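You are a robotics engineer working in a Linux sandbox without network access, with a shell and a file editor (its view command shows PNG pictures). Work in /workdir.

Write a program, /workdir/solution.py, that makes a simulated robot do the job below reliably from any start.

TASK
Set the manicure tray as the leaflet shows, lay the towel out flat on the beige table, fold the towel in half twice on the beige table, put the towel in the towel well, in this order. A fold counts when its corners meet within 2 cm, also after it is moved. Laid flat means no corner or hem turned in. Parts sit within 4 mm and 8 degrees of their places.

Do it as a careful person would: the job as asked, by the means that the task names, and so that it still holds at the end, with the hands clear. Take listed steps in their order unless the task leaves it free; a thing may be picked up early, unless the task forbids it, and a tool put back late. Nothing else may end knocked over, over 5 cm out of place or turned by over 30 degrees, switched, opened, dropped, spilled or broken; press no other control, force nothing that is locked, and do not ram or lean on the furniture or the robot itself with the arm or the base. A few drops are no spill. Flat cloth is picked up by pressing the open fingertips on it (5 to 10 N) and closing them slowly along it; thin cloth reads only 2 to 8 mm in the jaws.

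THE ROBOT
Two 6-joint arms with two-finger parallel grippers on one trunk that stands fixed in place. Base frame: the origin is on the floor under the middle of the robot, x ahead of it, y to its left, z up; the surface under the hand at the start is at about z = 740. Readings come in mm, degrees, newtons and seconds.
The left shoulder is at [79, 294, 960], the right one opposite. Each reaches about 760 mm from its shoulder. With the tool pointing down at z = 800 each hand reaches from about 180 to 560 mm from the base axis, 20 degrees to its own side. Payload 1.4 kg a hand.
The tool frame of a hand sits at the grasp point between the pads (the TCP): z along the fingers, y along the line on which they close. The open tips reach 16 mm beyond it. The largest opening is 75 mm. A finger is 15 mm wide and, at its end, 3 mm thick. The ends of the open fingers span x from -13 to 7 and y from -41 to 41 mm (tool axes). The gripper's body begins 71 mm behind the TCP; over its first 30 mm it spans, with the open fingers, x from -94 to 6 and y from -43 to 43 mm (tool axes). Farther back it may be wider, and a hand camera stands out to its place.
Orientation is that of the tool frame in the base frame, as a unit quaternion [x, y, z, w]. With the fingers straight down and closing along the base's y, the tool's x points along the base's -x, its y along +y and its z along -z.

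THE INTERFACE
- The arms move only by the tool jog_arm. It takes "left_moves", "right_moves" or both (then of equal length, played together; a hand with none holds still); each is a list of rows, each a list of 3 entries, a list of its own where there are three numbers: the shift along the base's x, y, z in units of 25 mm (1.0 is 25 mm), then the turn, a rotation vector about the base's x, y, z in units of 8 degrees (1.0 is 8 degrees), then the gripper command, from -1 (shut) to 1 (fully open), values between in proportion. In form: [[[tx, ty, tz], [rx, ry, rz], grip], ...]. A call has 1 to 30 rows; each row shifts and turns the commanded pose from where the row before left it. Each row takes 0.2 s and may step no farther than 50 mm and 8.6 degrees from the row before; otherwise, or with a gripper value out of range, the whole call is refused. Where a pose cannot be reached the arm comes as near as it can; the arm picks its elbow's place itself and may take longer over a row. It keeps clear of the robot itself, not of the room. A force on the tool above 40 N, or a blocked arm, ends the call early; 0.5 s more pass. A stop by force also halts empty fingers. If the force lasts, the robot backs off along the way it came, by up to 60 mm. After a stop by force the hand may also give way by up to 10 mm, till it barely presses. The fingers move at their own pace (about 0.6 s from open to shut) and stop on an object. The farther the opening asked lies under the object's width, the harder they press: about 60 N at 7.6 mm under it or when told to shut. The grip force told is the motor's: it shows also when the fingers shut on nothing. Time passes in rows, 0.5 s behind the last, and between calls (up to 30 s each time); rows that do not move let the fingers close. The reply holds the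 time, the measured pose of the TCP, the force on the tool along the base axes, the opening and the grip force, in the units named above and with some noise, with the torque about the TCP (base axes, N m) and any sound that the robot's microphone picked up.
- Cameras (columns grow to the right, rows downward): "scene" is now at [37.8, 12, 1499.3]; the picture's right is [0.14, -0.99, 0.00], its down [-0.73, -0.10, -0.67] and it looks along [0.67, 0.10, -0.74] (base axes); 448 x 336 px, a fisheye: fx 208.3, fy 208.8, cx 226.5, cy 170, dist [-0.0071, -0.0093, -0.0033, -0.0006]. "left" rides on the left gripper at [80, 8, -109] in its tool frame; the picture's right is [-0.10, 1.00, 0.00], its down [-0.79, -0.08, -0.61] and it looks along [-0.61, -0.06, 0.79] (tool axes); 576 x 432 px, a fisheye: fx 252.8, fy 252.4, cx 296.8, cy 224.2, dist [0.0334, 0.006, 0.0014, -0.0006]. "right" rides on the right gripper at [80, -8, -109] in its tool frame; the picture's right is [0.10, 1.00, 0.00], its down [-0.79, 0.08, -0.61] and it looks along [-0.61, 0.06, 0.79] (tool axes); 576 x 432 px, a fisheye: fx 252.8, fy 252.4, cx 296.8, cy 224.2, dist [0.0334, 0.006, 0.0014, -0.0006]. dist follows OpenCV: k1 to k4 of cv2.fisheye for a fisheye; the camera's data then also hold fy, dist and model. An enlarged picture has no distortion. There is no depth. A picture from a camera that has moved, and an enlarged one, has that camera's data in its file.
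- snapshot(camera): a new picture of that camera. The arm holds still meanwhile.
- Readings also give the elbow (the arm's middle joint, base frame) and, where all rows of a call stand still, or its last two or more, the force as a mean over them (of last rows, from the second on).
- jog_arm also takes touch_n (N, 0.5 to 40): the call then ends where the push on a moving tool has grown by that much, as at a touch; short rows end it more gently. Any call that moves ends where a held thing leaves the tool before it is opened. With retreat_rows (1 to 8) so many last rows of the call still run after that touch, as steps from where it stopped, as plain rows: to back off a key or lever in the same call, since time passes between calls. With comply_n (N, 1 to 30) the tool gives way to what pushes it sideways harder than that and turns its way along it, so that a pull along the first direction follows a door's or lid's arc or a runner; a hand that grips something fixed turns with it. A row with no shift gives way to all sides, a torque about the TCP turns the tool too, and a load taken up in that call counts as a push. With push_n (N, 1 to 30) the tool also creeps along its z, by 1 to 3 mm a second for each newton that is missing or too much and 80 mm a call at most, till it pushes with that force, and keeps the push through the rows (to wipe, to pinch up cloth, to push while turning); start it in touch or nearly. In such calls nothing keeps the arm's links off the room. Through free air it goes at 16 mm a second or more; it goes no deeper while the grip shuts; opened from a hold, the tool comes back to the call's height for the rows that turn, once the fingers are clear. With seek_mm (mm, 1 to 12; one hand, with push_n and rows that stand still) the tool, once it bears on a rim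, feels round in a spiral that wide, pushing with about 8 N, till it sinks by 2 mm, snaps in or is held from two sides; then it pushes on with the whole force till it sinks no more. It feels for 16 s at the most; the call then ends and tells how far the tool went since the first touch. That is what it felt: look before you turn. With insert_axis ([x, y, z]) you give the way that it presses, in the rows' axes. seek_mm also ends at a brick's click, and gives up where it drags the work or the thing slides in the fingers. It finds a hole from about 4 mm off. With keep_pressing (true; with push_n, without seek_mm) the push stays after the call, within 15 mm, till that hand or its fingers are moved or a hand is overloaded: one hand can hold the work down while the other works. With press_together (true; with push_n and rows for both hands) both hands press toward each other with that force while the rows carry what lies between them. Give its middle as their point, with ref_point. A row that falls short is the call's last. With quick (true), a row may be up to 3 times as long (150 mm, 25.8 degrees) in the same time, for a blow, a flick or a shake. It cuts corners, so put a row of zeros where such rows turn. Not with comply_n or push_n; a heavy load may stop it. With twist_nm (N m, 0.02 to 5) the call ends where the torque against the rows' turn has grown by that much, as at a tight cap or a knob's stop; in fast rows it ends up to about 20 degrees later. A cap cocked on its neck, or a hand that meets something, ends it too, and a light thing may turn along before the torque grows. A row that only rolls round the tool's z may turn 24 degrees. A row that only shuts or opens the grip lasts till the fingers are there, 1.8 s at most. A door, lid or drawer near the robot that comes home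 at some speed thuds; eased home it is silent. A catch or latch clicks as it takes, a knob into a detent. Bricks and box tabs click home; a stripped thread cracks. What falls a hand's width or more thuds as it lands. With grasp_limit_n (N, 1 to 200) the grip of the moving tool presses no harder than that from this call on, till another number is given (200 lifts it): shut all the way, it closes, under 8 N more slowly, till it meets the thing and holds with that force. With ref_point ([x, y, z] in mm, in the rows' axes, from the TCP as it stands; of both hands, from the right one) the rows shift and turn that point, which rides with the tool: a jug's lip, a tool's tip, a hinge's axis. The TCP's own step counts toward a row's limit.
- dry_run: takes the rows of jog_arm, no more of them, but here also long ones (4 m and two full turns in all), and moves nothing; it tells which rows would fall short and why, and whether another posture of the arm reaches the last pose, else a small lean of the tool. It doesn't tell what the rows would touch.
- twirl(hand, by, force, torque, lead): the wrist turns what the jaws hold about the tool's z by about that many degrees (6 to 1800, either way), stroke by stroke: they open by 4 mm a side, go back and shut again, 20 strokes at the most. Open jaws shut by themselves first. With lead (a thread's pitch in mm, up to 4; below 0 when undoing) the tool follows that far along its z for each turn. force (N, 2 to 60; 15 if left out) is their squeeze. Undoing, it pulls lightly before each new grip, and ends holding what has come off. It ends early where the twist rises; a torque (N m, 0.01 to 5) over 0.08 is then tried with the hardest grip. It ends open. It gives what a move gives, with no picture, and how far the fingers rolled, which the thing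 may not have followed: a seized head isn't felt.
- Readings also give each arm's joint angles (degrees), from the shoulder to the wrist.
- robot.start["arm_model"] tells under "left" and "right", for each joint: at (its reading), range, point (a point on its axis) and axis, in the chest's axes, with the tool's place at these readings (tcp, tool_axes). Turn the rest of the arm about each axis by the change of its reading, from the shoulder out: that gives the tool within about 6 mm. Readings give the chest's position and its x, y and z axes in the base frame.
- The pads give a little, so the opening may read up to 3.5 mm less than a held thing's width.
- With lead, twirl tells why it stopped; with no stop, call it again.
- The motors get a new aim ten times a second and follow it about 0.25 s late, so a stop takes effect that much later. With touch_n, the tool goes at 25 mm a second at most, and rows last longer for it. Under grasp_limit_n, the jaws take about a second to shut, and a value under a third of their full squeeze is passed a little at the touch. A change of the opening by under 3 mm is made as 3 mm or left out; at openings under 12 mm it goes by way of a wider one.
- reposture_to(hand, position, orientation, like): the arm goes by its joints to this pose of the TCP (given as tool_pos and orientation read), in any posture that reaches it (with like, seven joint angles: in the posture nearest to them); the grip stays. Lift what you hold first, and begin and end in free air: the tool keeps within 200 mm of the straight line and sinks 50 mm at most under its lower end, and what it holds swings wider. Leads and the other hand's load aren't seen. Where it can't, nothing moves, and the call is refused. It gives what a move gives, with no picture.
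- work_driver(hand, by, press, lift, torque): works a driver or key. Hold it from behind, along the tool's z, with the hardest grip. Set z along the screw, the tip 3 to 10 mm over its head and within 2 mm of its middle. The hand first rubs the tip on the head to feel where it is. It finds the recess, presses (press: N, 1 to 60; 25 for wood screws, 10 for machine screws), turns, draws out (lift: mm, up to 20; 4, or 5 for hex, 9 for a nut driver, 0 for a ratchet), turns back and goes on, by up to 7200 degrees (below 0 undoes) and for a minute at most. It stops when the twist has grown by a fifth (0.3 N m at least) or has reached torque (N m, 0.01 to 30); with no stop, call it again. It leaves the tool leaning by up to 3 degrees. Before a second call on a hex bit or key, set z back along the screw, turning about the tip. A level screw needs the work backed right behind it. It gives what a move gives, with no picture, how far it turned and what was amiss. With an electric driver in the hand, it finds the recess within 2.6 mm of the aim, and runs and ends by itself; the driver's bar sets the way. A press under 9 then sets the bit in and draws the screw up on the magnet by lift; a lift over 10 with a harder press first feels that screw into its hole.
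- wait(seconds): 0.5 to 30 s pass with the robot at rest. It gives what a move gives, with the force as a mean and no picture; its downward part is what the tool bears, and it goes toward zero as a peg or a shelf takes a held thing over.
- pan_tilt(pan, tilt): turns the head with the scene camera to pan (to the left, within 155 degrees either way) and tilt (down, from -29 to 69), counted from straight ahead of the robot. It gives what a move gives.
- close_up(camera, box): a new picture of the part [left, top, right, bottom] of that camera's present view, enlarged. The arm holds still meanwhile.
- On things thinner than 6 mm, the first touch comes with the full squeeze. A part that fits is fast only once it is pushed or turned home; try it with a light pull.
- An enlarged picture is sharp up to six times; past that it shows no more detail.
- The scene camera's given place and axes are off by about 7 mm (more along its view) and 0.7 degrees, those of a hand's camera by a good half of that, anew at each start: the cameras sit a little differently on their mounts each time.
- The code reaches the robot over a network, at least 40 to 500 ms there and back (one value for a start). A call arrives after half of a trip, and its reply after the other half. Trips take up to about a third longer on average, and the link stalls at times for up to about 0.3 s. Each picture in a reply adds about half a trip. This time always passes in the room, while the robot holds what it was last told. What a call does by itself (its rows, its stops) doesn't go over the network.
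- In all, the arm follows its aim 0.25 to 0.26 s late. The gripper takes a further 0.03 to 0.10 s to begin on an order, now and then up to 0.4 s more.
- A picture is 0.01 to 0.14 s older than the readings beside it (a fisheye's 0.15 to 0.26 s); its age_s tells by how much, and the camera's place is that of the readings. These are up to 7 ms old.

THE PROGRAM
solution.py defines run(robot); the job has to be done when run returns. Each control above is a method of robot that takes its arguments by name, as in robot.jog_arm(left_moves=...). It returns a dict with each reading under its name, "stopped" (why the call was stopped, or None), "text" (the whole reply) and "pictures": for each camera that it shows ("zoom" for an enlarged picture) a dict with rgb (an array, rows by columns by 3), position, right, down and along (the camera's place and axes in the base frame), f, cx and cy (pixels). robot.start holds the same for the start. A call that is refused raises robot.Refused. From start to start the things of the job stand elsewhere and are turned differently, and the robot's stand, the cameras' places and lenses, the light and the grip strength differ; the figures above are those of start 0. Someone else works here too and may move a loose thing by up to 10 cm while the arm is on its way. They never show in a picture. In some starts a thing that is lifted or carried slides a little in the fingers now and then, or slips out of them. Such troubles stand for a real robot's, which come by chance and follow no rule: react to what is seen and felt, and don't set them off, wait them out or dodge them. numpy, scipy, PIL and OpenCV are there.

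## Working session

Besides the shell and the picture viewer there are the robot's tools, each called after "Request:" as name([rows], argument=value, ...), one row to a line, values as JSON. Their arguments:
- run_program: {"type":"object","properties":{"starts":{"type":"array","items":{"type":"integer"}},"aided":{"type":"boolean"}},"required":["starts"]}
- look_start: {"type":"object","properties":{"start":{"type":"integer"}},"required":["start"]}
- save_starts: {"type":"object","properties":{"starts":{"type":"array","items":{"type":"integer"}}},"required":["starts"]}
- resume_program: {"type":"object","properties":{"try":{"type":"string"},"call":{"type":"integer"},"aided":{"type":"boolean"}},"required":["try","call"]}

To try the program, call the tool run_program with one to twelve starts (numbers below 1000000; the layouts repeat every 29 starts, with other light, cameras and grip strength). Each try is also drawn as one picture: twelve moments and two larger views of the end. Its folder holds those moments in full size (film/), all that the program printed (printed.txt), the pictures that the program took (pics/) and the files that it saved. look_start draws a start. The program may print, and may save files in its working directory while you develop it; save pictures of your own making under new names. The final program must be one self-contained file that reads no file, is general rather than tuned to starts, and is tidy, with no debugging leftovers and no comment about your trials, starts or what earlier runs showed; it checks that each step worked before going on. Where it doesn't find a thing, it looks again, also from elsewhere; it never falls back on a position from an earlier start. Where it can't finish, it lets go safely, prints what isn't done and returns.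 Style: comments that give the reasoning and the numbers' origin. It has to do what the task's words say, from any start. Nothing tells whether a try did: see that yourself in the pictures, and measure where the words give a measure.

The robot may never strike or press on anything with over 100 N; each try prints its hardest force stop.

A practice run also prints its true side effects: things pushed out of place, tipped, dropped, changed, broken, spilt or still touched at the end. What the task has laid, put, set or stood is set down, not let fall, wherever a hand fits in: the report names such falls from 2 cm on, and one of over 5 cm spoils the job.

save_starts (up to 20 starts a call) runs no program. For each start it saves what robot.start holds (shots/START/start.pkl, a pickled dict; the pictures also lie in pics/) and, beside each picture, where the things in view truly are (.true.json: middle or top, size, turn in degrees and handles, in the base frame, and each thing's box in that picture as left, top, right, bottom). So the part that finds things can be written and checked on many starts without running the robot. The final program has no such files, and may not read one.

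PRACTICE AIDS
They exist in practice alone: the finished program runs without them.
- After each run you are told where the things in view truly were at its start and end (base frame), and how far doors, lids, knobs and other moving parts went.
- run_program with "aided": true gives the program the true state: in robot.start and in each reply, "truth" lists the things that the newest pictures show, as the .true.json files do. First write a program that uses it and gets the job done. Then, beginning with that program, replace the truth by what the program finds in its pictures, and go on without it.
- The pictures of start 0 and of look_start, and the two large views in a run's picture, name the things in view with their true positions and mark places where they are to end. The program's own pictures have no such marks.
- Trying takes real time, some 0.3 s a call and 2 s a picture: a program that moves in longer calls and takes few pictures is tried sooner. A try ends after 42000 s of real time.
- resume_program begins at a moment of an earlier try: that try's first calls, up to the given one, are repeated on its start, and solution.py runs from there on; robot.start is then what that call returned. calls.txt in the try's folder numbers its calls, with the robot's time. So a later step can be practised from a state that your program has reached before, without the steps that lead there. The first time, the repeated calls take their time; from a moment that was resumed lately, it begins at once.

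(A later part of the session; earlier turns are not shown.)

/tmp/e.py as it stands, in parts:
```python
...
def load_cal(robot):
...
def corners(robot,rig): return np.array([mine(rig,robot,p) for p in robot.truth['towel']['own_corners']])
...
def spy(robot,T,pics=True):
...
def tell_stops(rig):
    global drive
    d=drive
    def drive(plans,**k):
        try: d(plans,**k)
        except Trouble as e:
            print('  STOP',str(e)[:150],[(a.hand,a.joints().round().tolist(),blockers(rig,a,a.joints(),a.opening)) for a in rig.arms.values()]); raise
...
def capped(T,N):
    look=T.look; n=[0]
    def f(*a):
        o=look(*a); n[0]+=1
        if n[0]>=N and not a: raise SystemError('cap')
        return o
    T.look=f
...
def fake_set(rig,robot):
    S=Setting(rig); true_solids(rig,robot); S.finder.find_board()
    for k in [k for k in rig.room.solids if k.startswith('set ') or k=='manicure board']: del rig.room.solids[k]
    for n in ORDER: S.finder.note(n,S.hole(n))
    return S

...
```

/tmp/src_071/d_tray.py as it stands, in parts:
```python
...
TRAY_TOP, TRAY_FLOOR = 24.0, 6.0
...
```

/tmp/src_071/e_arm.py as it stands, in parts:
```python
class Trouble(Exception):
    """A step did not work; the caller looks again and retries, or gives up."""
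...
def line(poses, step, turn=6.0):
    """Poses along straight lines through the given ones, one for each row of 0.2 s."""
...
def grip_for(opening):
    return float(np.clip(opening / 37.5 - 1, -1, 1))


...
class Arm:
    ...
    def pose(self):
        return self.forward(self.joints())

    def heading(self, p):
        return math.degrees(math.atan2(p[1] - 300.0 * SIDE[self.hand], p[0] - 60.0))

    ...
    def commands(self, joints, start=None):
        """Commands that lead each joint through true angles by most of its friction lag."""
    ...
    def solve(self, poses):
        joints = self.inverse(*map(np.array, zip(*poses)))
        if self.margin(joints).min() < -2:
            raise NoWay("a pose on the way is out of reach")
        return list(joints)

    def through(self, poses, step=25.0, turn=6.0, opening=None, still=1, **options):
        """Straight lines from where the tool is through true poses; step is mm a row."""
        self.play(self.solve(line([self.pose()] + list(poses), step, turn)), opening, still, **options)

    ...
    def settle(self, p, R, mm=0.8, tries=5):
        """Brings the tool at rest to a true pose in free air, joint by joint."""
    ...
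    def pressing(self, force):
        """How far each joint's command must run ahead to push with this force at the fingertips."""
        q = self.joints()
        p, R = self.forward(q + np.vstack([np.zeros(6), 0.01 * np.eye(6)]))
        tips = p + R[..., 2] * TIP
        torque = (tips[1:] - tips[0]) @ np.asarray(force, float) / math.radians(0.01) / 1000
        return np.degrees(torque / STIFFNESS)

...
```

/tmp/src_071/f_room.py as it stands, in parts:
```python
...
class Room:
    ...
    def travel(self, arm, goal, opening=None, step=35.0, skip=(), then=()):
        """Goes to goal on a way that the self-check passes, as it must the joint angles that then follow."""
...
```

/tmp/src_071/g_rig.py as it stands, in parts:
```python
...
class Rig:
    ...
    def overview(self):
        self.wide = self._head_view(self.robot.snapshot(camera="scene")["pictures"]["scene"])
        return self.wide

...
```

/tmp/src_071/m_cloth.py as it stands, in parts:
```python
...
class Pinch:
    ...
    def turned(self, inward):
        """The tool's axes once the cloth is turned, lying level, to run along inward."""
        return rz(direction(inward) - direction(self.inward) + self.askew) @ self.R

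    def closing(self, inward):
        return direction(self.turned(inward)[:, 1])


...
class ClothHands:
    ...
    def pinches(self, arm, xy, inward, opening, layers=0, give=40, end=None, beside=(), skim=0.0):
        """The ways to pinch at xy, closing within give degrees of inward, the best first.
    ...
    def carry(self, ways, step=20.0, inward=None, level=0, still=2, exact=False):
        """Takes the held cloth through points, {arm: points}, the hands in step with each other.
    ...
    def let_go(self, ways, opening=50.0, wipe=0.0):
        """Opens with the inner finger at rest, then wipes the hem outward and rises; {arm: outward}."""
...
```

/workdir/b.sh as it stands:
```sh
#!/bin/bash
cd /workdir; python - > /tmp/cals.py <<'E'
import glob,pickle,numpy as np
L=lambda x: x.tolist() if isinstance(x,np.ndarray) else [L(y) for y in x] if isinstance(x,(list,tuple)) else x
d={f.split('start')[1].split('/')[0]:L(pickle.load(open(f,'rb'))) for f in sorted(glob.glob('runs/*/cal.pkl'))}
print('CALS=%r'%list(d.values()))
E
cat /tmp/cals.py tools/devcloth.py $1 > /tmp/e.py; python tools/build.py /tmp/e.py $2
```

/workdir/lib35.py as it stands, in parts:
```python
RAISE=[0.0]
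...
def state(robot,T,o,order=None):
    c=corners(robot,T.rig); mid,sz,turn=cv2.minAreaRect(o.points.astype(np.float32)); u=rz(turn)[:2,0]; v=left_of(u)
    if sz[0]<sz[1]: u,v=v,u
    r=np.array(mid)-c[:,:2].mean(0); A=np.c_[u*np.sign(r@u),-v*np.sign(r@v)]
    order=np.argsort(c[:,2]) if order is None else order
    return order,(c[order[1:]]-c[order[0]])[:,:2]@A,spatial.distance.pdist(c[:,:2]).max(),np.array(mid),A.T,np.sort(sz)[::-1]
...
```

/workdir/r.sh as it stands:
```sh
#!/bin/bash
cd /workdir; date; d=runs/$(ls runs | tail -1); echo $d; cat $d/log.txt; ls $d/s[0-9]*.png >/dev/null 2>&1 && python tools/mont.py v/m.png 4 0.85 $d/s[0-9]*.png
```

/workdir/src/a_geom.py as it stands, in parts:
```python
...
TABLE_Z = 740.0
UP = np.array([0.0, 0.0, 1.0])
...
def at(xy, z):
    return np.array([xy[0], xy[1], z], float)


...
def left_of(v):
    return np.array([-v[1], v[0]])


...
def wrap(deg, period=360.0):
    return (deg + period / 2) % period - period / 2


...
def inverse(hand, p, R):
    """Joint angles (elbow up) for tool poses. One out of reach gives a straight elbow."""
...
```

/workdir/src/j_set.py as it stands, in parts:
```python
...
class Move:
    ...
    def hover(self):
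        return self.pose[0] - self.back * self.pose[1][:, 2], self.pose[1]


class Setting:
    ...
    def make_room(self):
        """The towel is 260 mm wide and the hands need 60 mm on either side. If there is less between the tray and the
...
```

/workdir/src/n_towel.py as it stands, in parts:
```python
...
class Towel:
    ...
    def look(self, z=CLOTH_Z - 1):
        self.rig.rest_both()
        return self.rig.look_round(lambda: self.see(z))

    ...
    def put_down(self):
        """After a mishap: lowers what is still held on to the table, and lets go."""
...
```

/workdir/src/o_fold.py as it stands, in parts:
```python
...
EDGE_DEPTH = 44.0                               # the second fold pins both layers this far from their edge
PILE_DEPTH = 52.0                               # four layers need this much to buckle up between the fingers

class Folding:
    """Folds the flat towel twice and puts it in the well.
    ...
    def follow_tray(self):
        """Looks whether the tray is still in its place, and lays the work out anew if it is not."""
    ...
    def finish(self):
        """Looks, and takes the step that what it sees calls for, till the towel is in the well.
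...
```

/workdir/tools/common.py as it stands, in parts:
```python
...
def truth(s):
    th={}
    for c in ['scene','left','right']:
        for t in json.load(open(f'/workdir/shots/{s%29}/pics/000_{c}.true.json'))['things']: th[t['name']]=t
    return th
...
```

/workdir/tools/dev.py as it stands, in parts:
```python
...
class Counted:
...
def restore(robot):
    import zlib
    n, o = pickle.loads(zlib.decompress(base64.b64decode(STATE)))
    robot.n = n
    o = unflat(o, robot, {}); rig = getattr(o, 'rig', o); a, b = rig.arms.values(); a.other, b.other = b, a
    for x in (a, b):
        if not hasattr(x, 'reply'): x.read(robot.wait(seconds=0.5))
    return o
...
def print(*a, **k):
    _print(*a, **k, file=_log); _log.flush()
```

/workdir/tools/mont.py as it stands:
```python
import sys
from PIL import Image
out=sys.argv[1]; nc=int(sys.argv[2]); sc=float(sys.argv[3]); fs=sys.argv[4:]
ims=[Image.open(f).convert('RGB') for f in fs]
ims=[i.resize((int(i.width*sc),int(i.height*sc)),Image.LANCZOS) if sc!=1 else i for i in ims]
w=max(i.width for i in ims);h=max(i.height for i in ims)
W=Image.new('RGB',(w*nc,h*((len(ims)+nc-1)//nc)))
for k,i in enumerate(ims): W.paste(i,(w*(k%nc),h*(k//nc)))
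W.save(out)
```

```bash
cd /workdir && sed -i 's/^PILE_DEPTH = 52.0 /PILE_DEPTH = 58.0 /' src/o_fold.py && cat > lib36.py <<'E'
import copy
@contextlib.contextmanager
def low_tray(rig):
    s=rig.room.solids['tray']; h=s.half[2]; s.half[2]=8
    try: yield
    finally: s.half[2]=h
def press_run(a,p,widths,force,limit=200,first=None):
    P,R=p.pose(widths[0]); way=a.commands(a.solve(line([a.pose(),(P,R)],4.0))); push=a.pressing([0,0,-force])
    run=a.commands(a.solve([p.pose(mm) for mm in widths[1:]]),a.inverse(P,R))
    drive({a:(way+[way[-1]+push*k for k in (.5,1,1)]+[q+push for q in run],[a.grip]*(3+len(way))+[grip_for(mm) for mm in widths[1:]])},grasp_limit_n=limit)
def move(T,S,pic,f0,goal,dirs,f1,pin=True,drop=0,off=30.,limit=200,force=4.,press=8.,side=0.):
    _,_,_,m,A,(L,W)=S; H=T.hands; a=T.left; rig=T.rig; u=A[0]; hand=np.sign(A[1]@left_of(u))
    s=off-37.5*pin; xy=m+s*u+side*A[1]; RAISE[0]=f0+(0 if pin else 11)
    try:
        with low_tray(rig):
            ends=[(goal,-d) for d in dirs]
            ways=sorted([p for e in ends for p in H.pinches(a,xy,-u,75.,4.7*pin,10,e,(),14.1*pin)[:3]],key=lambda p:p.cost)
    finally: RAISE[0]=0.
    if not ways: raise Trouble('no pinch')
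    p=ways[0]; rig.room.travel(a,a.inverse(*p.hover()),75.); H.held[a]=p
    P,R=p.pose(75.); a.through([(P+22*UP,R)],step=12.); a.settle(P+22*UP,R,mm=1.5,tries=2)
    press_run(a,p,list(np.arange(75,4,-4.0))+[0.]*3,press,limit); w=a.opening; pic('pinched %.1f'%w)
    hang=110
    H.carry({a:[at(xy-8*u,TABLE_Z+f0+50),at(xy-55*u,TABLE_Z+f0+hang+15),at(xy-55*u,960)]},14,{a:-u},2); pic('lifted',900)
    for lead in sorted(dirs,key=lambda d: abs(wrap(p.closing(-d)-90-a.heading(goal)))):
        g=goal+s*lead+side*hand*left_of(lead); z=TABLE_Z+f1
        way=[at(g-143*lead,960),at(g-143*lead,z+hang+40),at(g-115*lead,z+hang+5),at(g-55*lead,z+70),at(g-(0 if drop else 6)*lead,z+(drop or 32))]
        try: H.carry({a:way},12,{a:-lead},2,exact=True); break
        except NoWay: continue
    else:
        H.carry({a:[at(xy-100*u,TABLE_Z+f0+hang),at(xy,TABLE_Z+f0+36)]},12,{a:-u},2); H.let_go({a:u*pin},75.); raise Trouble('no way in')
    w2=a.opening; pic('down')
    if drop: H.let_go({a:lead*pin},75.)
    else:
        q=copy.copy(p); q.xy=g; q.R=p.turned(-lead); q.inward=q.R@p.R.T@p.inward; q.up=p.up-f0+f1
        press_run(a,q,list(np.arange(a.opening,75,4.))+[75.]*3,force); H.held.pop(a); P,R=a.pose(); a.through([(P+15*UP,R),(P+60*UP,R)],step=10.)
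    return 'w %.1f %.1f pitch %d cost %.0f'%(w,w2,p.pitch,p.cost)
def shuttle(robot,F,variants,pics=False):
    T=F.towel; o=T.look(); S=state(robot,T,o); spot=S[3]; ahead=S[4][0]; print('START',S[1].round().astype(int).tolist(),'%.0f'%S[2],S[5].round())
    for name,f,k in variants:
        F.follow_tray(); inside=np.linalg.norm(S[3]-F.well)<70; lw=left_of(F.to_holes)
        where=(TRAY_FLOOR,spot,[ahead,-ahead],0.) if inside else (0.,F.well,[lw,-lw],TRAY_FLOOR)
        def pic(tag,z=790):
            if pics:
                T.rig.overview(); c=corners(robot,T.rig)[S[0]]; print('   ',tag,np.linalg.norm(c-c[0],axis=1)[1:].round())
        try: note=f(T,S,pic,*where,**k)
        except Trouble as e:
            note='TROUBLE %s'%str(e)[:80]; T.put_down()
        T.last=name; o=T.look(TABLE_Z+where[3]+3); N=state(robot,T,o,S[0])
        print('VAR',name,'out' if inside else 'in','delta',(N[1]-S[1]).round().astype(int).tolist(),'gap %.0f -> %.0f'%(S[2],N[2]),N[5].round(),'top',robot.truth['towel']['top_z'],'miss',((N[3]-where[1])@N[4].T).round(),note,'t %d'%robot.t); S=N
        if S[2]>45: break
E
cat > exp36.py <<'E'
_choose=Folding.choose
def _choose2(F,*a):
    r=_choose(F,*a); F.towel.last=r[0].__name__
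    if F.folds==2: raise KeyError
    return r
Folding.choose=_choose2
def run(robot):
    robot=Counted(robot); rig=load_cal(robot); tell_stops(rig); S=fake_set(rig,robot)
    V=[('Pp',move,dict(pin=True)),('Sp',move,dict(pin=False)),('Pd',move,dict(pin=True,drop=34)),('Sd',move,dict(pin=False,drop=34))]
    k=int(robot.start['left_tool_pos'][0]*10)%4; V=(V*3)[k:k+6]
    try:
        S.make_room(); F=Folding(S); T=F.towel; F.follow_tray(); spy(robot,T,False); F.is_true=lambda o: True; capped(T,8)
        try: F.finish()
        except KeyError: shuttle(robot,F,V)
    except (Trouble,SystemError) as e: print('TROUBLE',e)
    except Exception:
        import traceback; print('EXC',traceback.format_exc()[-900:])
E
cat > exp36r.py <<'E'
def run(robot):
    robot=Counted(robot); rig=restore(robot); tell_stops(rig); rig.overview(); S=fake_set(rig,robot); F=Folding(S); T=F.towel; F.follow_tray(); spy(robot,T,False)
    try: shuttle(robot,F,[('Pp',move,dict(pin=True)),('Sp',move,dict(pin=False))],True)
    except Exception:
        import traceback; print('EXC',traceback.format_exc()[-900:])
E
cat lib35.py lib36.py exp36r.py > /tmp/x.py && ./b.sh /tmp/x.py runs/070_start9/ck_176.pkl
```

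```text
(no output)
```

Request:
resume_program(try="070_start9", call=176, aided=true)

```text
start 9: the program ran to its end; ended at 501 s after 49 calls; force stops 0; side effects: none; picture: runs/074_start9/film.png
truly, at the start (base frame, mm): manicure tray middle [417.0, -14.0, 752.0], turned -173.0 degrees; hand lotion bottle middle [395.0, -294.0, 797.0], turned 99.0 degrees; cleanser bottle middle [347.0, -363.0, 790.0], turned -162.0 degrees; shine block middle [520.0, -284.0, 790.0], turned 177.0 degrees; salon file middle [595.0, -286.0, 805.0], turned -90.0 degrees; soaking cup middle [456.0, -415.0, 765.0], turned 100.0 degrees; cuticle cream jar middle [285.0, -341.0, 762.0], turned 178.0 degrees; dappen pot middle [636.0, -136.0, 758.0], turned -130.0 degrees; cuticle pusher middle [447.0, -365.0, 806.0], turned -90.0 degrees; towel middle [457.0, 222.0, 764.0], its own corners [[539.0, 299.0, 744.0], [466.0, 230.0, 743.0], [315.0, 148.0, 749.0], [477.0, 308.0, 747.0]], 26% lying open; beige table top [677.0, -440.0, 740.0], turned -90.0 degrees; towel well top [409.0, 47.0, 746.0], turned -173.0 degrees; manicure board middle [482.0, -325.0, 754.0], turned -90.0 degrees
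truly, at the end (base frame, mm): manicure tray middle [422.0, -44.0, 752.0], turned -172.0 degrees; hand lotion bottle middle [395.0, -294.0, 797.0], turned 99.0 degrees; cleanser bottle middle [347.0, -363.0, 790.0], turned -162.0 degrees; shine block middle [520.0, -284.0, 790.0], turned 177.0 degrees; salon file middle [595.0, -286.0, 805.0], turned -90.0 degrees; soaking cup middle [456.0, -415.0, 765.0], turned 100.0 degrees; cuticle cream jar middle [285.0, -341.0, 762.0], turned 178.0 degrees; dappen pot middle [636.0, -136.0, 758.0], turned -130.0 degrees; cuticle pusher middle [447.0, -365.0, 806.0], turned -90.0 degrees; towel middle [400.0, 361.0, 754.0], its own corners [[478.0, 305.0, 743.0], [485.0, 302.0, 757.0], [483.0, 310.0, 765.0], [483.0, 334.0, 743.0]], 25% lying open; beige table top [677.0, -440.0, 740.0], turned -90.0 degrees; towel well top [414.0, 17.0, 746.0], turned -172.0 degrees
```

```bash
cd /workdir && ./r.sh
```

```text
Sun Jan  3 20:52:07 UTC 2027
runs/074_start9
None call 182 t 386 [[313, 413, 749], [305, 409, 761], [312, 403, 765], [307, 402, 743]] open 0.27 top 776.0 sides [14 10 22 13] area 237 rect [179. 142.]
START [[6, 11], [-2, 7], [5, 1]] 12 [179. 142.]
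    pinched 16.0 [14. 20. 29.]
    lifted [29. 41. 52.]
    down [22. 23. 25.]
Pp call 202 t 442 [[305, 60, 752], [298, 57, 765], [300, 49, 772], [300, 39, 749]] open 0.24 top 793.0 sides [15 10 25 21] area 209 rect [171. 139.]
VAR Pp in delta [[2, 10], [3, 11], [-4, 9]] gap 12 -> 22 [171. 139.] top 793.0 miss [-16. -11.] TROUBLE a pose on the way is out of reach t 442
    pinched 15.2 [23. 25. 26.]
    lifted [29. 41. 50.]
    down [29. 36. 34.]
Sp call 225 t 500 [[479, 296, 743], [486, 293, 757], [484, 301, 765], [485, 325, 743]] open 0.25 top 782.0 sides [15 11 32 29] area 221 rect [170. 145.]
VAR Sp out delta [[1, 8], [2, 14], [2, 14]] gap 22 -> 32 [170. 145.] top 782.0 miss [-11.  -4.] w 15.2 13.3 pitch 0 cost 5 t 500
```

```bash
cd /workdir && cat tools/gaps.py; ls runs | cut -c1-3 | uniq -c | tail -22 | tr '\n' ' '; python tools/gaps.py 060 061 062 063 064 065 066 067 068 069 070 2>&1 | tail -70
```

```text
# layer offsets: fold 1 (along, outward=toward stay side) of the stay and moved top corners; fold 2 and well relative to the bottom stay corner
import sys,re,glob,numpy as np
np.set_printoptions(precision=0,suppress=True)
for d in sorted(sum((glob.glob('/workdir/runs/%s_*'%b) for b in sys.argv[1:]),[]),key=lambda d:(d.split('/')[-1][:3],int(d.split('start')[1].split('_')[0]))):
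    L=open(d+'/log.txt').read().split('\n'); side=None; out=[]; roles=None
    for l in L:
        if l.startswith('site'): side=int(re.search(r'fold (-?1)',l).group(1))
        m=re.match(r'(first_fold|second_fold|put_in_well) call \d+ t \d+ (\[\[.*?\]\]).*rect \[ *(\d+)\. +(\d+)\.\]',l)
        if not m or side is None: continue
        c=np.array(eval(m.group(2)),float); rect=m.group(3)+'x'+m.group(4)
        if m.group(1)=='first_fold':
            o=np.argsort(c[:,1]); R,Lf=o[:2],o[2:]
            pair=lambda k: (k[0],k[1]) if c[k[0],2]<c[k[1],2] or (c[k[0],2]==c[k[1],2] and None) else (k[1],k[0])
            bl,tl=pair(Lf); br=[k for k in R if (k-bl)%2][0]; tr=[k for k in R if k!=br][0]
            left=c[bl,:2]-c[br,:2]; left/=np.linalg.norm(left); ah=np.array([left[1],-left[0]]); A=np.c_[ah,-side*left]
            roles=(br,tr,tl,bl) if side>0 else (bl,tl,tr,br)
            bs,ts,tm,bm=roles; out.append('F1 %s Ts%s Tm%s'%(rect,((c[ts]-c[bs])[:2]@A).round().astype(int).tolist(),((c[tm]-c[bm])[:2]@A).round().astype(int).tolist())); last=c
        elif roles:
            bs,ts,tm,bm=roles
            if m.group(1)=='put_in_well':
                # turn with the packet: from the corners to the middle
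                mid=None
                for l2 in L:
                    pass
                import pickle
                t=pickle.load(open(sorted(glob.glob(d+'/t[0-9][0-9].pkl'))[-1],'rb')); import cv2
                mid,sz,turn=cv2.minAreaRect(t[2].astype(np.float32)); u=np.array([np.cos(np.radians(turn)),np.sin(np.radians(turn))]); v=np.array([-u[1],u[0]])
                if sz[0]<sz[1]: u,v=v,u
                r=np.array(mid)-c[:,:2].mean(0); A=np.c_[u*np.sign(r@u),-v*np.sign(r@v)]
            rel=((c-c[bs])[:,:2]@A).round().astype(int); g=max(np.linalg.norm(a[:2]-b[:2]) for a in c for b in c)
            out.append('%s %s Ts%s Tm%s Bm%s z%d =%d'%('F2' if m.group(1)[0]=='s' else 'W',rect,rel[ts].tolist(),rel[tm].tolist(),rel[bm].tolist(),c[bm,2]-c[bs,2],g))
    print(d.split('start')[1],'%+d'%(side or 0),' | '.join(out).replace(', ',','))
     12 053      12 054       1 055       1 056       1 057       1 058      12 059      12 060      12 061       1 062       1 063       1 064       1 065       1 066       1 067      12 068      12 069      12 070      12 071       1 072       1 073       1 074 118 -1 F1 175x274 Ts[4,8] Tm[-4,11] | F2 185x147 Ts[4,9] Tm[4,9] Bm[15,-10] z29 =21 | W 179x137 Ts[4,10] Tm[-5,8] Bm[1,-6] z22 =16
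119 -1 F1 174x274 Ts[3,9] Tm[-7,14] | F2 180x145 Ts[1,8] Tm[-3,6] Bm[1,-8] z22 =16 | W 141x174 Ts[7,9] Tm[-5,9] Bm[1,-7] z21 =17
120 -1 F1 179x282 Ts[0,10] Tm[-16,17]
121 -1 F1 174x269 Ts[1,2] Tm[1,7] | F2 183x143 Ts[1,2] Tm[1,4] Bm[-2,-15] z23 =19 | W 178x140 Ts[1,0] Tm[3,6] Bm[-2,-17] z21 =22
123 -1 F1 174x281 Ts[8,10] Tm[-4,15] | F2 180x142 Ts[6,10] Tm[-4,3] Bm[1,2] z17 =12 | W 177x137 Ts[7,14] Tm[-3,3] Bm[0,0] z17 =16
125 -1 F1 173x272 Ts[-2,9] Tm[-3,15] | F2 176x145 Ts[0,8] Tm[-2,6] Bm[0,-8] z22 =16 | W 172x137 Ts[7,10] Tm[-6,5] Bm[-4,-11] z18 =24
127 -1 F1 174x275 Ts[2,11] Tm[-8,15] | F2 179x144 Ts[2,11] Tm[1,10] Bm[9,1] z23 =12 | W 177x139 Ts[6,11] Tm[-3,7] Bm[1,-3] z22 =14
128 -1 F1 175x270 Ts[-1,3] Tm[1,4] | F2 182x147 Ts[-1,1] Tm[-1,14] Bm[-2,-6] z22 =20 | W 171x138 Ts[1,1] Tm[-4,10] Bm[-2,-11] z19 =20
130 -1 F1 175x275 Ts[3,9] Tm[-8,16] | F2 181x146 Ts[2,9] Tm[0,9] Bm[7,-3] z23 =13 | W 141x174 Ts[6,11] Tm[-8,8] Bm[1,-5] z22 =16
137 +1 F1 173x269 Ts[-1,-2] Tm[-2,5] | F2 182x146 Ts[-2,-2] Tm[-1,20] Bm[-1,5] z21 =22 | W 181x143 Ts[0,2] Tm[4,23] Bm[-2,8] z16 =23
141 -1 F1 176x281 Ts[7,12] Tm[-11,19] | F2 185x144 Ts[4,13] Tm[1,7] Bm[16,1] z21 =17 | W 180x141 Ts[2,14] Tm[-14,7] Bm[1,2] z34 =17
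143 -1 F1 174x278 Ts[4,5] Tm[-4,8] | F2 178x145 Ts[0,5] Tm[-4,3] Bm[-1,-10] z23 =15 | W 184x139 Ts[5,9] Tm[3,7] Bm[3,-9] z22 =17
0 -1 F1 174x274 Ts[5,8] Tm[-6,12] | F2 180x144 Ts[4,7] Tm[-4,21] Bm[1,9] z22 =21 | W 143x173 Ts[5,4] Tm[-4,16] Bm[1,3] z19 =16
1 -1 F1 178x279 Ts[9,13] Tm[-15,22] | F2 185x140 Ts[9,13] Tm[2,7] Bm[16,2] z24 =16 | W 138x178 Ts[0,11] Tm[-11,4] Bm[2,-1] z18 =14
4 -1 F1 174x277 Ts[8,5] Tm[-6,9] | F2 181x149 Ts[2,5] Tm[-1,7] Bm[2,-7] z24 =14 | W 178x140 Ts[2,7] Tm[-3,10] Bm[-3,-8] z23 =18
5 +1 F1 172x272 Ts[3,4] Tm[-4,8] | F2 181x145 Ts[1,5] Tm[-2,19] Bm[-1,5] z21 =18 | W 173x142 Ts[-5,4] Tm[-12,13] Bm[-17,-1] z15 =18
6 -1 
12 -1 F1 176x272 Ts[7,6] Tm[-9,11] | F2 186x145 Ts[5,4] Tm[-1,9] Bm[5,-7] z22 =17 | W 171x139 Ts[4,4] Tm[-8,5] Bm[-2,-13] z22 =18
16 -1 F1 177x283 Ts[10,14] Tm[-14,20] | F2 188x147 Ts[8,14] Tm[6,17] Bm[22,6] z24 =22 | W 141x170 Ts[9,15] Tm[3,18] Bm[20,9] z23 =22
19 +1 F1 174x270 Ts[5,2] Tm[-5,8] | F2 184x142 Ts[2,2] Tm[4,14] Bm[4,-3] z22 =17 | W 144x170 Ts[2,7] Tm[4,15] Bm[1,-6] z22 =21
21 +1 F1 178x269 Ts[-1,-2] Tm[-13,5] | F2 191x145 Ts[-5,-1] Tm[2,19] Bm[9,1] z22 =21 | W 183x145 Ts[-3,-1] Tm[6,24] Bm[4,1] z20 =25
23 +1 
26 +1 F1 175x269 Ts[1,-2] Tm[-8,5] | F2 182x141 Ts[-1,-3] Tm[-3,7] Bm[0,-12] z24 =19 | W 145x173 Ts[-1,4] Tm[-3,11] Bm[-4,-17] z23 =27
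28 -1 
1 +0 
1 +0 
1 +0 
1 +0 
1 +0 
0 +0 
0 -1 F1 174x277 Ts[3,11] Tm[-6,14] | F2 178x148 Ts[2,11] Tm[-2,12] Bm[2,-2] z22 =14 | F1 173x276 Ts[5,11] Tm[-1,15] | F2 180x139 Ts[4,12] Tm[-8,5] Bm[-1,3] z21 =13 | W 140x169 Ts[5,14] Tm[-2,9] Bm[1,4] z20 =14
2 -1 F1 177x277 Ts[8,13] Tm[-18,17] | F2 184x142 Ts[6,13] Tm[3,18] Bm[22,10] z22 =24
3 -1 F1 175x277 Ts[5,10] Tm[-4,16] | F2 182x143 Ts[5,9] Tm[-4,13] Bm[0,5] z21 =13 | W 146x174 Ts[8,12] Tm[-4,18] Bm[2,9] z18 =18
5 +1 F1 174x278 Ts[14,12] Tm[-7,17] | F2 187x143 Ts[10,13] Tm[4,19] Bm[13,14] z19 =19 | W 179x137 Ts[4,16] Tm[-7,19] Bm[-3,13] z19 =20
7 -1 
8 -1 F1 175x274 Ts[10,10] Tm[0,13] | F2 188x143 Ts[8,9] Tm[5,12] Bm[3,1] z21 =13 | W 143x171 Ts[7,11] Tm[5,18] Bm[2,1] z20 =18
9 -1 F1 173x275 Ts[2,8] Tm[1,12] | F2 185x144 Ts[1,8] Tm[5,21] Bm[4,7] z22 =21
10 -1 F1 175x275 Ts[5,10] Tm[-6,12] | F2 177x141 Ts[2,11] Tm[-6,6] Bm[2,0] z21 =11 | F1 171x274 Ts[0,9] Tm[2,15] | F2 176x139 Ts[1,10] Tm[-7,5] Bm[-1,3] z19 =10 | W 140x177 Ts[6,13] Tm[-5,6] Bm[-3,-1] z19 =16
14 -1 F1 175x280 Ts[8,10] Tm[-3,15] | F2 188x145 Ts[8,9] Tm[5,11] Bm[6,2] z21 =12 | W 138x171 Ts[7,9] Tm[3,13] Bm[6,3] z23 =13
21 +1 F1 173x279 Ts[11,18] Tm[-8,22]
23 +1 F1 174x277 Ts[12,13] Tm[5,23] | F1 174x277 Ts[9,11] Tm[0,20] | F1 173x276 Ts[9,12] Tm[0,20] | F1 173x276 Ts[8,11] Tm[5,21] | F1 175x275 Ts[5,11] Tm[0,19] | F2 182x142 Ts[2,10] Tm[-2,7] Bm[1,4] z23 =10
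26 +1 F1 175x275 Ts[6,9] Tm[-5,15] | F2 186x139 Ts[3,9] Tm[-1,12] Bm[4,6] z20 =12
147 -1 F1 175x275 Ts[9,6] Tm[-2,14] | F2 186x145 Ts[8,5] Tm[5,12] Bm[6,-3] z26 =15 | W 182x139 Ts[2,4] Tm[-8,7] Bm[-2,-3] z23 =11
149 -1 F1 177x281 Ts[5,9] Tm[-8,15] | F2 180x147 Ts[4,9] Tm[-1,16] Bm[4,4] z21 =16 | W 174x143 Ts[6,11] Tm[-7,15] Bm[-5,1] z23 =16
150 +1 F1 174x278 Ts[11,9] Tm[-2,16] | F2 182x145 Ts[9,9] Tm[-1,3] Bm[0,-4] z21 =16 | W 181x139 Ts[-4,14] Tm[-14,3] Bm[-15,-6] z15 =22
151 -1 F1 176x277 Ts[2,13] Tm[-10,18]
152 -1 F1 178x283 Ts[8,13] Tm[-13,21] | F1 174x279 Ts[3,6] Tm[3,13] | F2 182x142 Ts[2,8] Tm[-1,15] Bm[2,10] z17 =15 | W 181x136 Ts[2,9] Tm[4,15] Bm[5,6] z17 =15
154 -1 F1 175x276 Ts[7,8] Tm[1,16] | F2 185x146 Ts[3,9] Tm[5,10] Bm[2,-3] z23 =13 | W 182x140 Ts[7,9] Tm[8,13] Bm[2,-1] z22 =15
158 -1 F1 174x269 Ts[-1,6] Tm[-1,11] | F2 179x144 Ts[0,5] Tm[1,9] Bm[-1,-4] z20 =13 | W 179x140 Ts[3,10] Tm[-1,12] Bm[-2,-4] z20 =16
160 -1 F1 173x279 Ts[7,11] Tm[-6,18] | F2 177x142 Ts[2,11] Tm[-5,4] Bm[1,-3] z22 =14 | W 142x173 Ts[6,14] Tm[-7,8] Bm[-4,-4] z21 =20
166 +1 F1 175x271 Ts[2,5] Tm[0,11] | F2 187x140 Ts[0,5] Tm[2,11] Bm[1,-6] z21 =17 | W 180x141 Ts[4,10] Tm[1,14] Bm[-1,-2] z17 =16
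168 +1 F1 173x275 Ts[8,14] Tm[1,22] | F1 173x274 Ts[5,9] Tm[6,17] | F2 180x140 Ts[4,9] Tm[-1,7] Bm[0,-1] z22 =10 | W 143x170 Ts[7,17] Tm[4,12] Bm[4,-6] z20 =23
172 -1 
173 -1 
1 -1 F1 173x275 Ts[6,14] Tm[-6,16] | F2 179x146 Ts[7,12] Tm[0,10] Bm[4,-1] z23 =13 | W 136x174 Ts[3,10] Tm[-7,6] Bm[-3,-6] z22 =17
4 -1 F1 177x283 Ts[5,12] Tm[-9,19] | F1 177x277 Ts[2,8] Tm[-16,19] | F2 177x141 Ts[1,7] Tm[-5,6] Bm[9,1] z22 =14 | W 175x134 Ts[-1,11] Tm[-10,0] Bm[-6,0] z19 =14
6 -1 F1 176x275 Ts[3,7] Tm[-7,12] | F2 182x146 Ts[3,6] Tm[0,20] Bm[5,5] z21 =20
7 -1 F1 175x277 Ts[2,11] Tm[-8,15] | F2 181x142 Ts[1,11] Tm[-4,7] Bm[7,2] z22 =12 | W 173x138 Ts[5,12] Tm[-8,7] Bm[2,1] z22 =14
9 -1 F1 174x275 Ts[6,11] Tm[-6,18] | F2 179x142 Ts[7,11] Tm[-2,7] Bm[5,1] z22 =12 | W 173x139 Ts[1,12] Tm[-8,11] Bm[-3,5] z23 =13
11 +1 F1 173x276 Ts[2,9] Tm[-2,14] | F2 176x142 Ts[-1,9] Tm[-7,7] Bm[-3,-3] z22 =13 | W 175x139 Ts[3,12] Tm[-7,5] Bm[-6,-7] z16 =20
13 -1 F1 176x276 Ts[7,14] Tm[-10,21] | F2 177x139 Ts[5,15] Tm[-8,4] Bm[2,3] z24 =16 | W 185x134 Ts[3,13] Tm[-16,4] Bm[-1,4] z20 =20
15 -1 F1 173x276 Ts[5,14] Tm[-7,20] | F1 175x273 Ts[6,10] Tm[2,16] | F2 183x144 Ts[5,10] Tm[4,8] Bm[2,-4] z21 =14 | W 177x144 Ts[-8,-2] Tm[-8,-2] Bm[6,2] z21 =15 | W 177x144 Ts[-10,0] Tm[-9,1] Bm[9,8] z21 =21 | W 137x187 Ts[1,7] Tm[-18,5] Bm[-22,-15] z17 =31
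16 -1 F1 175x277 Ts[6,13] Tm[-5,15] | F2 182x146 Ts[5,13] Tm[1,13] Bm[6,2] z24 =13 | W 135x174 Ts[-1,6] Tm[-7,5] Bm[-5,-7] z24 =14
23 +1 F1 175x276 Ts[10,13] Tm[9,20] | F1 174x274 Ts[2,10] Tm[-3,18] | F1 177x271 Ts[5,8] Tm[2,15] | F2 185x138 Ts[3,8] Tm[1,2] Bm[3,-2] z23 =10
27 -1 
28 -1 F1 174x274 Ts[2,7] Tm[1,8] | F2 183x144 Ts[1,6] Tm[4,16] Bm[2,0] z22 =16 | W 141x173 Ts[4,8] Tm[10,19] Bm[8,3] z21 =21
```

```bash
cd /workdir && ls runs/071_start231 | head; cat runs/071_start231/printed.txt; tail -25 runs/071_start231/calls.txt | cut -c1-250; grep -il "slip\|slid" runs/*/*.txt | head -40
```

```text
calls.txt
film
film.png
pics
printed.txt
solution.py
Tray: the arm stopped: stopped in row 7 (right hand): the held thing left the tool; the commanded pose is now the measured one
Done.
761 976.5 s jog_arm
762 977.5 s jog_arm
763 978.5 s jog_arm
764 984.7 s jog_arm
765 985.3 s dry_run
766 991.1 s jog_arm
767 994.1 s dry_run
768 999.1 s jog_arm
769 1003.7 s jog_arm
770 1008.3 s jog_arm
771 1011.3 s jog_arm
772 1011.5 s dry_run
773 1017.3 s jog_arm
774 1018.1 s reposture_to
775 1018.2 s snapshot
776 1018.5 s close_up
777 1018.7 s dry_run
778 1022.3 s jog_arm
779 1023.3 s jog_arm
780 1023.3 s snapshot
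781 1023.5 s close_up
782 1023.7 s dry_run
783 1027.3 s jog_arm
784 1028.1 s reposture_to
785 1028.2 s close_up
runs/045_start11/log.txt
runs/045_start19/log.txt
runs/045_start5/log.txt
runs/052_start6/log.txt
```

```bash
cd /workdir && cat runs/071_start235/printed.txt; cat runs/071_start232/printed.txt; cat tools/refind.py; cat src/i_find.py
```

```text
Tray: a pose on the way is out of reach
Tray: no hand can get at the pot
Tray: no hand can get at the pot
Tray: no hand can get at the pot
Tray: no hand can get at the pot
Not done: standing the pot in its hole.
Towel: the arm stopped: stopped in row 9 (left hand): the force on the tool passed its limit at 40 N (the readings are from after the stop); the commanded pose is now the measured one
Towel: the left hand got no cloth
Towel: the arm stopped: row 5 (row 5: the arm would meet the robot's body; short by 7.0 mm and 1.0 degrees)
Not done: standing the file in its hole.
# sights of a recorded run from its pictures
exec(open('/workdir/tools/replay.py').read())
import json
from PIL import Image
def pic(d,name):
    p=json.load(open(f'{d}/pics/{name}.json')); p['rgb']=np.array(Image.open(f'{d}/pics/{name}.png').convert('RGB')); return p
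def sights_of(batch,n,heads,hands):
    d=f'/workdir/runs/{batch}_start{n}'; m,rig,_,_=at_look(batch,n,0); F=Finder(rig); out=[]
    for h in heads: out.append(Sight(rig._head_view(pic(d,'%03d_zoom'%h)),rig.table,rig.room,2.5))
    arm=rig.arms['right']
    for h in hands:
        P=pic(d,'%03d_right'%h); v=View(P); R=v.R@arm.mount[1].T; p=v.p-R@arm.mount[0]
        arm.q=inverse('right',p,R); arm.trail,arm.sag=friction(arm.q); arm.lag=arm.sag; arm.opening=75.
        arm.look=lambda: arm._placed(P)
        out.append(F.hand_sight(arm,2.0))
    return rig,F,out


BOARD = Shape([(0, 150, "slate"), (8, 150, "slate")], depth=70 / 150)
HOLDERS = {"file holder": (113, 40), "pusher holder": (-35, -40)}       # on the board, from its middle
LEAFLET = Shape([(0, 210, "white"), (297, 210, "white")], depth=0.004)
SEEN = 0.3                                      # true fits have a quality of 0.4 to 0.8, false ones up to 0.25


def shifts(xs, ys):
    return np.transpose(combinations(xs, ys, [0.0]))


def finger_mask(view, pose, opening, holding):
    """Where the gripper hides things from its own camera. What it holds is hidden by the fingers' fronts alone."""
    mask = np.zeros(view.rgb.shape[:2], np.float32)
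    x, y, z, _, side = HAND_SHAPE.T
    points = np.c_[x - 1, y + side * (opening + 2), z - 1]
    rail = np.transpose(combinations([-90, 7], np.arange(-60, 61, 20), [-100, -69]))
    for piece in [points[(side == s) & ((x > 5) | (not holding))] for s in (-0.5, 0.5)] + [rail]:
        cv2.fillConvexPoly(mask, cv2.convexHull(view.project(piece @ pose[1].T + pose[0]).round().astype(np.int32)), 1.0)
    return mask if holding else cv2.dilate(mask, np.ones((9, 9)))


class Finder:
    """Finds the parts and what stands round them, and keeps the room's picture of them."""

    def __init__(self, rig):
        self.rig, self.room = rig, rig.room
        self.parts, self.board = {}, None

    def note(self, name, part):
        """Enters a part as standing or lying there; None while it is in a hand."""
        self.parts[name] = part
        self.room.solids.pop(name, None)
        if part:
            self.room.solids[name] = part.solid()

    def head_sight(self, points):
        return Sight(self.rig.close_view(points), self.rig.table_colour(), self.room, 2.5)

    def head_sights(self, low, high):
        """Enlarged pictures of a part of the table, in tiles of at most 300 mm."""
        xs, ys = (np.linspace(a, b, math.ceil((b - a) / 300) + 1) for a, b in zip(low, high))
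        return [self.head_sight(np.transpose(combinations(xs[i:i + 2], ys[j:j + 2], [TABLE_Z, TABLE_Z + 70])))
                for i in range(len(xs) - 1) for j in range(len(ys) - 1)]

    def hand_sight(self, arm, doubt=0.01):
        view = arm.look()
        fingers = finger_mask(view, arm.pose(), arm.opening, len(arm.load) > 0)
        bare = shifts(np.arange(self.rig.front + 10, 900, 6), np.arange(-700, self.rig.side, 6)) + TABLE_Z * UP
        px = view.project(bare[self.room.floor(bare, 15.0) == TABLE_Z])
        px = px[view.inside(px) & (np.linalg.norm(px - view.c, axis=1) < 290) & (sample(fingers, px) == 0)]
        px = np.unique(px.astype(int) // 6, axis=0) * 6
        return Sight(view, commonest(view.rgb[px[:, 1], px[:, 0]]), self.room, doubt, (view, fingers), 1.5 * (len(arm.load) > 0))

    def hide_behind_others(self, sight, thing):
        """Adds the parts that stand between the hand's camera and this thing to what is hidden in its sight."""
        view, mask = sight.fingers
        way = (thing.middle - view.p)[:2]
        for part in filter(None, self.parts.values()):
            if 0 < (part.middle - view.p)[:2] @ way < way @ way - 15 * np.linalg.norm(way):
                cv2.fillConvexPoly(mask, cv2.convexHull(view.project(part.edges(view.p)[0]).round().astype(np.int32)), 1.0)

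    def closer(self, arm, sight, thing):
        return Sight(arm.look_closely(sight.view, thing.corners()), sight.table, self.room, sight.doubt, sight.fingers, sight.shade)

    @staticmethod
    def best_of(guesses, sights, grid, mm, prior, count, reaches=(10, 6, 4, 3, 2, 1.5)):
        """Slides each guess over a grid, and fits the few that come out best."""
        scores = [guess.scan(sights, grid, mm) for guess in guesses]
        best = np.argsort([-score.max() for score in scores])[:count]
        return max((Thing(guesses[k].shape, guesses[k].p + grid[scores[k].argmax()], guesses[k].R).fitted(sights, prior, reaches)
                    for k in best), key=lambda thing: thing.quality)

    def find_board(self):
        """Finds the board with its two holders, anywhere before the right arm, and the first time the leaflet behind it."""
        sight = self.head_sight(np.transpose(combinations([self.rig.front, 720], [-560, -80], [TABLE_Z])))
        guesses = [Thing(BOARD, [self.rig.front + 200, -300, TABLE_Z], rz(turn)) for turn in range(-40, 41, 4)]
        board = self.best_of(guesses, [sight], shifts(np.arange(-120, 151, 10), np.arange(-200, 181, 10)), 6.0,
                             spread(np.eye(3), (30, 30, 0.1), (0.1, 0.1, 6)), 3)
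        if board.quality < 0.15:
            if self.board:
                return
            raise Trouble("the board is not in view")
        self.board, self.room.solids["board"] = board, Solid(board.middle, board.R, np.r_[BOARD.half, 4])
        for name, xy in HOLDERS.items():
            self.room.solids[name] = Solid(board.p + board.R @ at(xy, 14), board.R, [15, 15, 14])
        if "leaflet" not in self.room.solids:
            self.find_leaflet()

    def find_leaflet(self):
        """Finds the leaflet, which stands behind the board and leans back by 27 degrees."""
        guesses = [Thing(LEAFLET, self.board.p + [245, 115, 0], rz(turn) @ ry(27) @ rz(90)) for turn in range(-28, 29, 4)]
        sight, prior = self.head_sight(np.vstack([guess.corners() for guess in guesses])), spread(np.eye(3), (30, 30, 1), (2, 2, 6))
        leaflet = self.best_of(guesses, [sight], shifts(np.arange(-30, 41, 5), np.arange(-70, 71, 5)), 6.0, prior, 3, (10, 6, 4))
        # Its printed frame looks much like its edges, so fits are begun on either side.
        leaflet = max((Thing(LEAFLET, leaflet.p + shift, leaflet.R).fitted([sight], prior, (8, 6, 4, 4))
                       for shift in shifts(np.arange(-20, 41, 10), (-10, 0, 10))), key=lambda thing: thing.quality)
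        self.room.solids["leaflet"] = leaflet.solid()

    def rested(self, part, sights):
        """Fits a part again; one that is nearly upright or level is just so, as it rests on something flat."""
        shape, R, middle = part.shape, part.R, part.middle
        tilt = next((angle for angle in (0, 90) if abs(part.tilt - angle) < 7), None)
        if tilt is None:
            return part.fitted(sights, spread(np.eye(3), (6, 6, 3), 5))
        R = rot(unit(np.cross(UP, R[:, 2])) * math.radians(tilt - part.tilt)) @ R
        if tilt == 0:
            # In a holder or a hole the foot is 18 mm under the rim.
            floor = self.room.floor(part.p, 0.0)
            middle[2] = floor - HOLE_DEPTH * (floor > part.p[2] + 9) + shape.height / 2
        else:
            R = R @ rz(wrap(direction(R[2]), 90))
            middle[2] = self.room.floor(middle, 0.0) + shape.half[1]
        return Thing(shape, middle - R[:, 2] * shape.height / 2, R).fitted(sights, spread(np.eye(3), (6, 6, 1.5), (1 + tilt / 60,) * 2 + (10,)))

    @staticmethod
    def footed(part, sights):
        """Fits a part whose foot is held by its hole, while it may lean a little; the file far more across its flat."""
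        prior, to_foot = spread(np.eye(3), (1.2, 1.2, 1.5), 3), np.eye(6)
        to_foot[:3, 3:] = np.cross(np.eye(3), part.p - part.middle).T
        leans = [part.R @ rx(lean) for lean in ((-6, -3, 0, 3, 6) if part.shape.half[1] < 3 else (0,))]
        return max((Thing(part.shape, part.at(HOLE_DEPTH / 2) - R[:, 2] * HOLE_DEPTH / 2, R).fitted(sights, to_foot.T @ prior @ to_foot, (4, 3, 2, 1.5))
                    for R in leans), key=lambda thing: thing.quality)

    def search(self, name, sights, low, high):
        """Looks for a part, standing or lying, wherever the sights agree on a patch of its key paint."""
        shape, found = SHAPES[name], []
        spins = [0] if shape.depth is None else range(0, 90 if shape.depth == 1 else 180, 15)
        grid = np.dstack(np.meshgrid(np.arange(low[0], high[0], 4.0), np.arange(low[1], high[1], 4.0), [0.0]))
        floor = self.room.floor(grid, 0.0)
        floor[floor > TABLE_Z + TRAY_TOP] -= HOLE_DEPTH
        for turns, foot in (([rz(spin) for spin in spins], 0), ([rz(yaw) @ ry(90) @ rz(90) for yaw in range(0, 360, 15)], shape.half[1])):
            points = grid + (floor + foot + shape.key[1] * turns[0][2, 2])[..., None] * UP
            shown = np.array([sight.shows(points) for sight in sights])
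            votes = (shown * [sight.match(PAINTS[shape.key[0]], points) for sight in sights]).sum(0) / (shown.sum(0) + 0.5)
            # A large patch of the paint is the towel or the clothes.
            votes = cv2.GaussianBlur(votes, (0, 0), 1.2) - 1.2 * cv2.blur(votes, (23, 23))
            peaks = (votes == ndimage.maximum_filter(votes, 9)) & (votes > max(0.05, 0.4 * votes.max()))
            for point in points[peaks][np.argsort(-votes[peaks])[:3]]:
                near = [sight for sight in sights if sight.shows(point)]
                guesses = [Thing(shape, point - R[:, 2] * shape.key[1], R) for R in turns]
                # The patch may be a side wall's, and so lie off the part's axis.
                steps = 4 * np.arange(-8, 9) if shape.half[0] > 16 else 4 * np.arange(-4, 5)
                best = self.rested(self.best_of(guesses, near, shifts(steps, steps), 2.5, spread(np.eye(3), (10, 10, 4), 15), 3), near)
                if best.tilt > 45 and shape.depth is None:
                    # A squat part has much the same outline standing.
                    found.append(self.rested(Thing(shape, at(best.middle, self.room.floor(best.middle, 0.0)), np.eye(3)), near))
                # Both ends of a cup look much alike, and the scan doesn't tell them apart.
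                flipped = self.rested(Thing(shape, best.at(shape.height), best.R @ rx(180)), near)
                found.append(flipped if flipped.quality > (1.0 if best.tilt > 45 else 1.2) * best.quality else best)
                if found[-1].quality > 0.55:
                    return found[-1]
        # A pose that does not rest flat is the less likely one.
        return max(found, key=lambda part: part.quality - 0.1 * (abs(wrap(part.tilt, 90)) > 10), default=None)

    def look_down_on(self, arm, target):
        """A sight of the target from 330 mm, in the half of the picture that the fingers leave free."""
        turn, pitch = combinations(range(-60, 61, 20), range(-10, 41, 10))
        R = tool_R(arm.heading(target) + turn, pitch)
        joints = arm.inverse(at(target, TABLE_Z + 20) - R @ (330 * unit([-0.31, 0, 0.95]) + arm.mount[0]), R)
        cost = 0.2 * np.abs(turn) + np.abs(pitch) + 999 * (arm.margin(joints) < 6) + 999 * (self.room.gaps(arm, joints, 75.0) < 30)
        if cost.min() > 999:
            raise NoWay("no place to look from")
        self.room.travel(arm, joints[cost.argmin()], 75.0, 45.0)
        arm.jaws(75)
        return self.hand_sight(arm, 2.0)

    def survey(self, names):
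        """Makes sure where these parts are. Those that are not where they were are looked for, from the head
        and from a hand: first round the board, then all over the table. Returns those that are not found."""
        rig, middle = self.rig, self.board.middle[:2]
        for wide, low, high, targets in (
                (False, (rig.front - 10, middle[1] - 380), middle + (350, 130), middle + [(-80, -120), (140, -60), (120, -230)]),
                (True, (rig.front - 10, -760), (790, rig.side), [(330, -540), (520, -330), (310, -200), rig.tray[:2]])):
            rig.rest_both()
            rig.overview()
            known = [name for name in names if self.parts.get(name)]
            sights = self.head_sights(low, high)
            names = [name for name in names if name not in known or self.parts[name].fitted(
                sights + [self.head_sight(self.parts[name].corners())] * (not any(s.shows(self.parts[name].middle) for s in sights)),
                spread(np.eye(3), 1.0, 1.0), (4, 2)).quality < SEEN]
            if not names:
                break
            # Till they are found, they may be anywhere, and as tall as the tallest.
            self.room.solids["unknown"] = upright_box(at(low, TABLE_Z), at(high, TABLE_Z + 125))
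            for target in targets:
                with contextlib.suppress(Trouble):
                    sights.append(self.look_down_on(rig.arms["right"], target))
            del self.room.solids["unknown"]
            for name in names:
                part = self.search(name, sights, low, high)
                self.note(name, part if part and part.quality > SEEN else None)
            names = [name for name in names if not self.parts[name]]
            if not names:
                break
        return names
```

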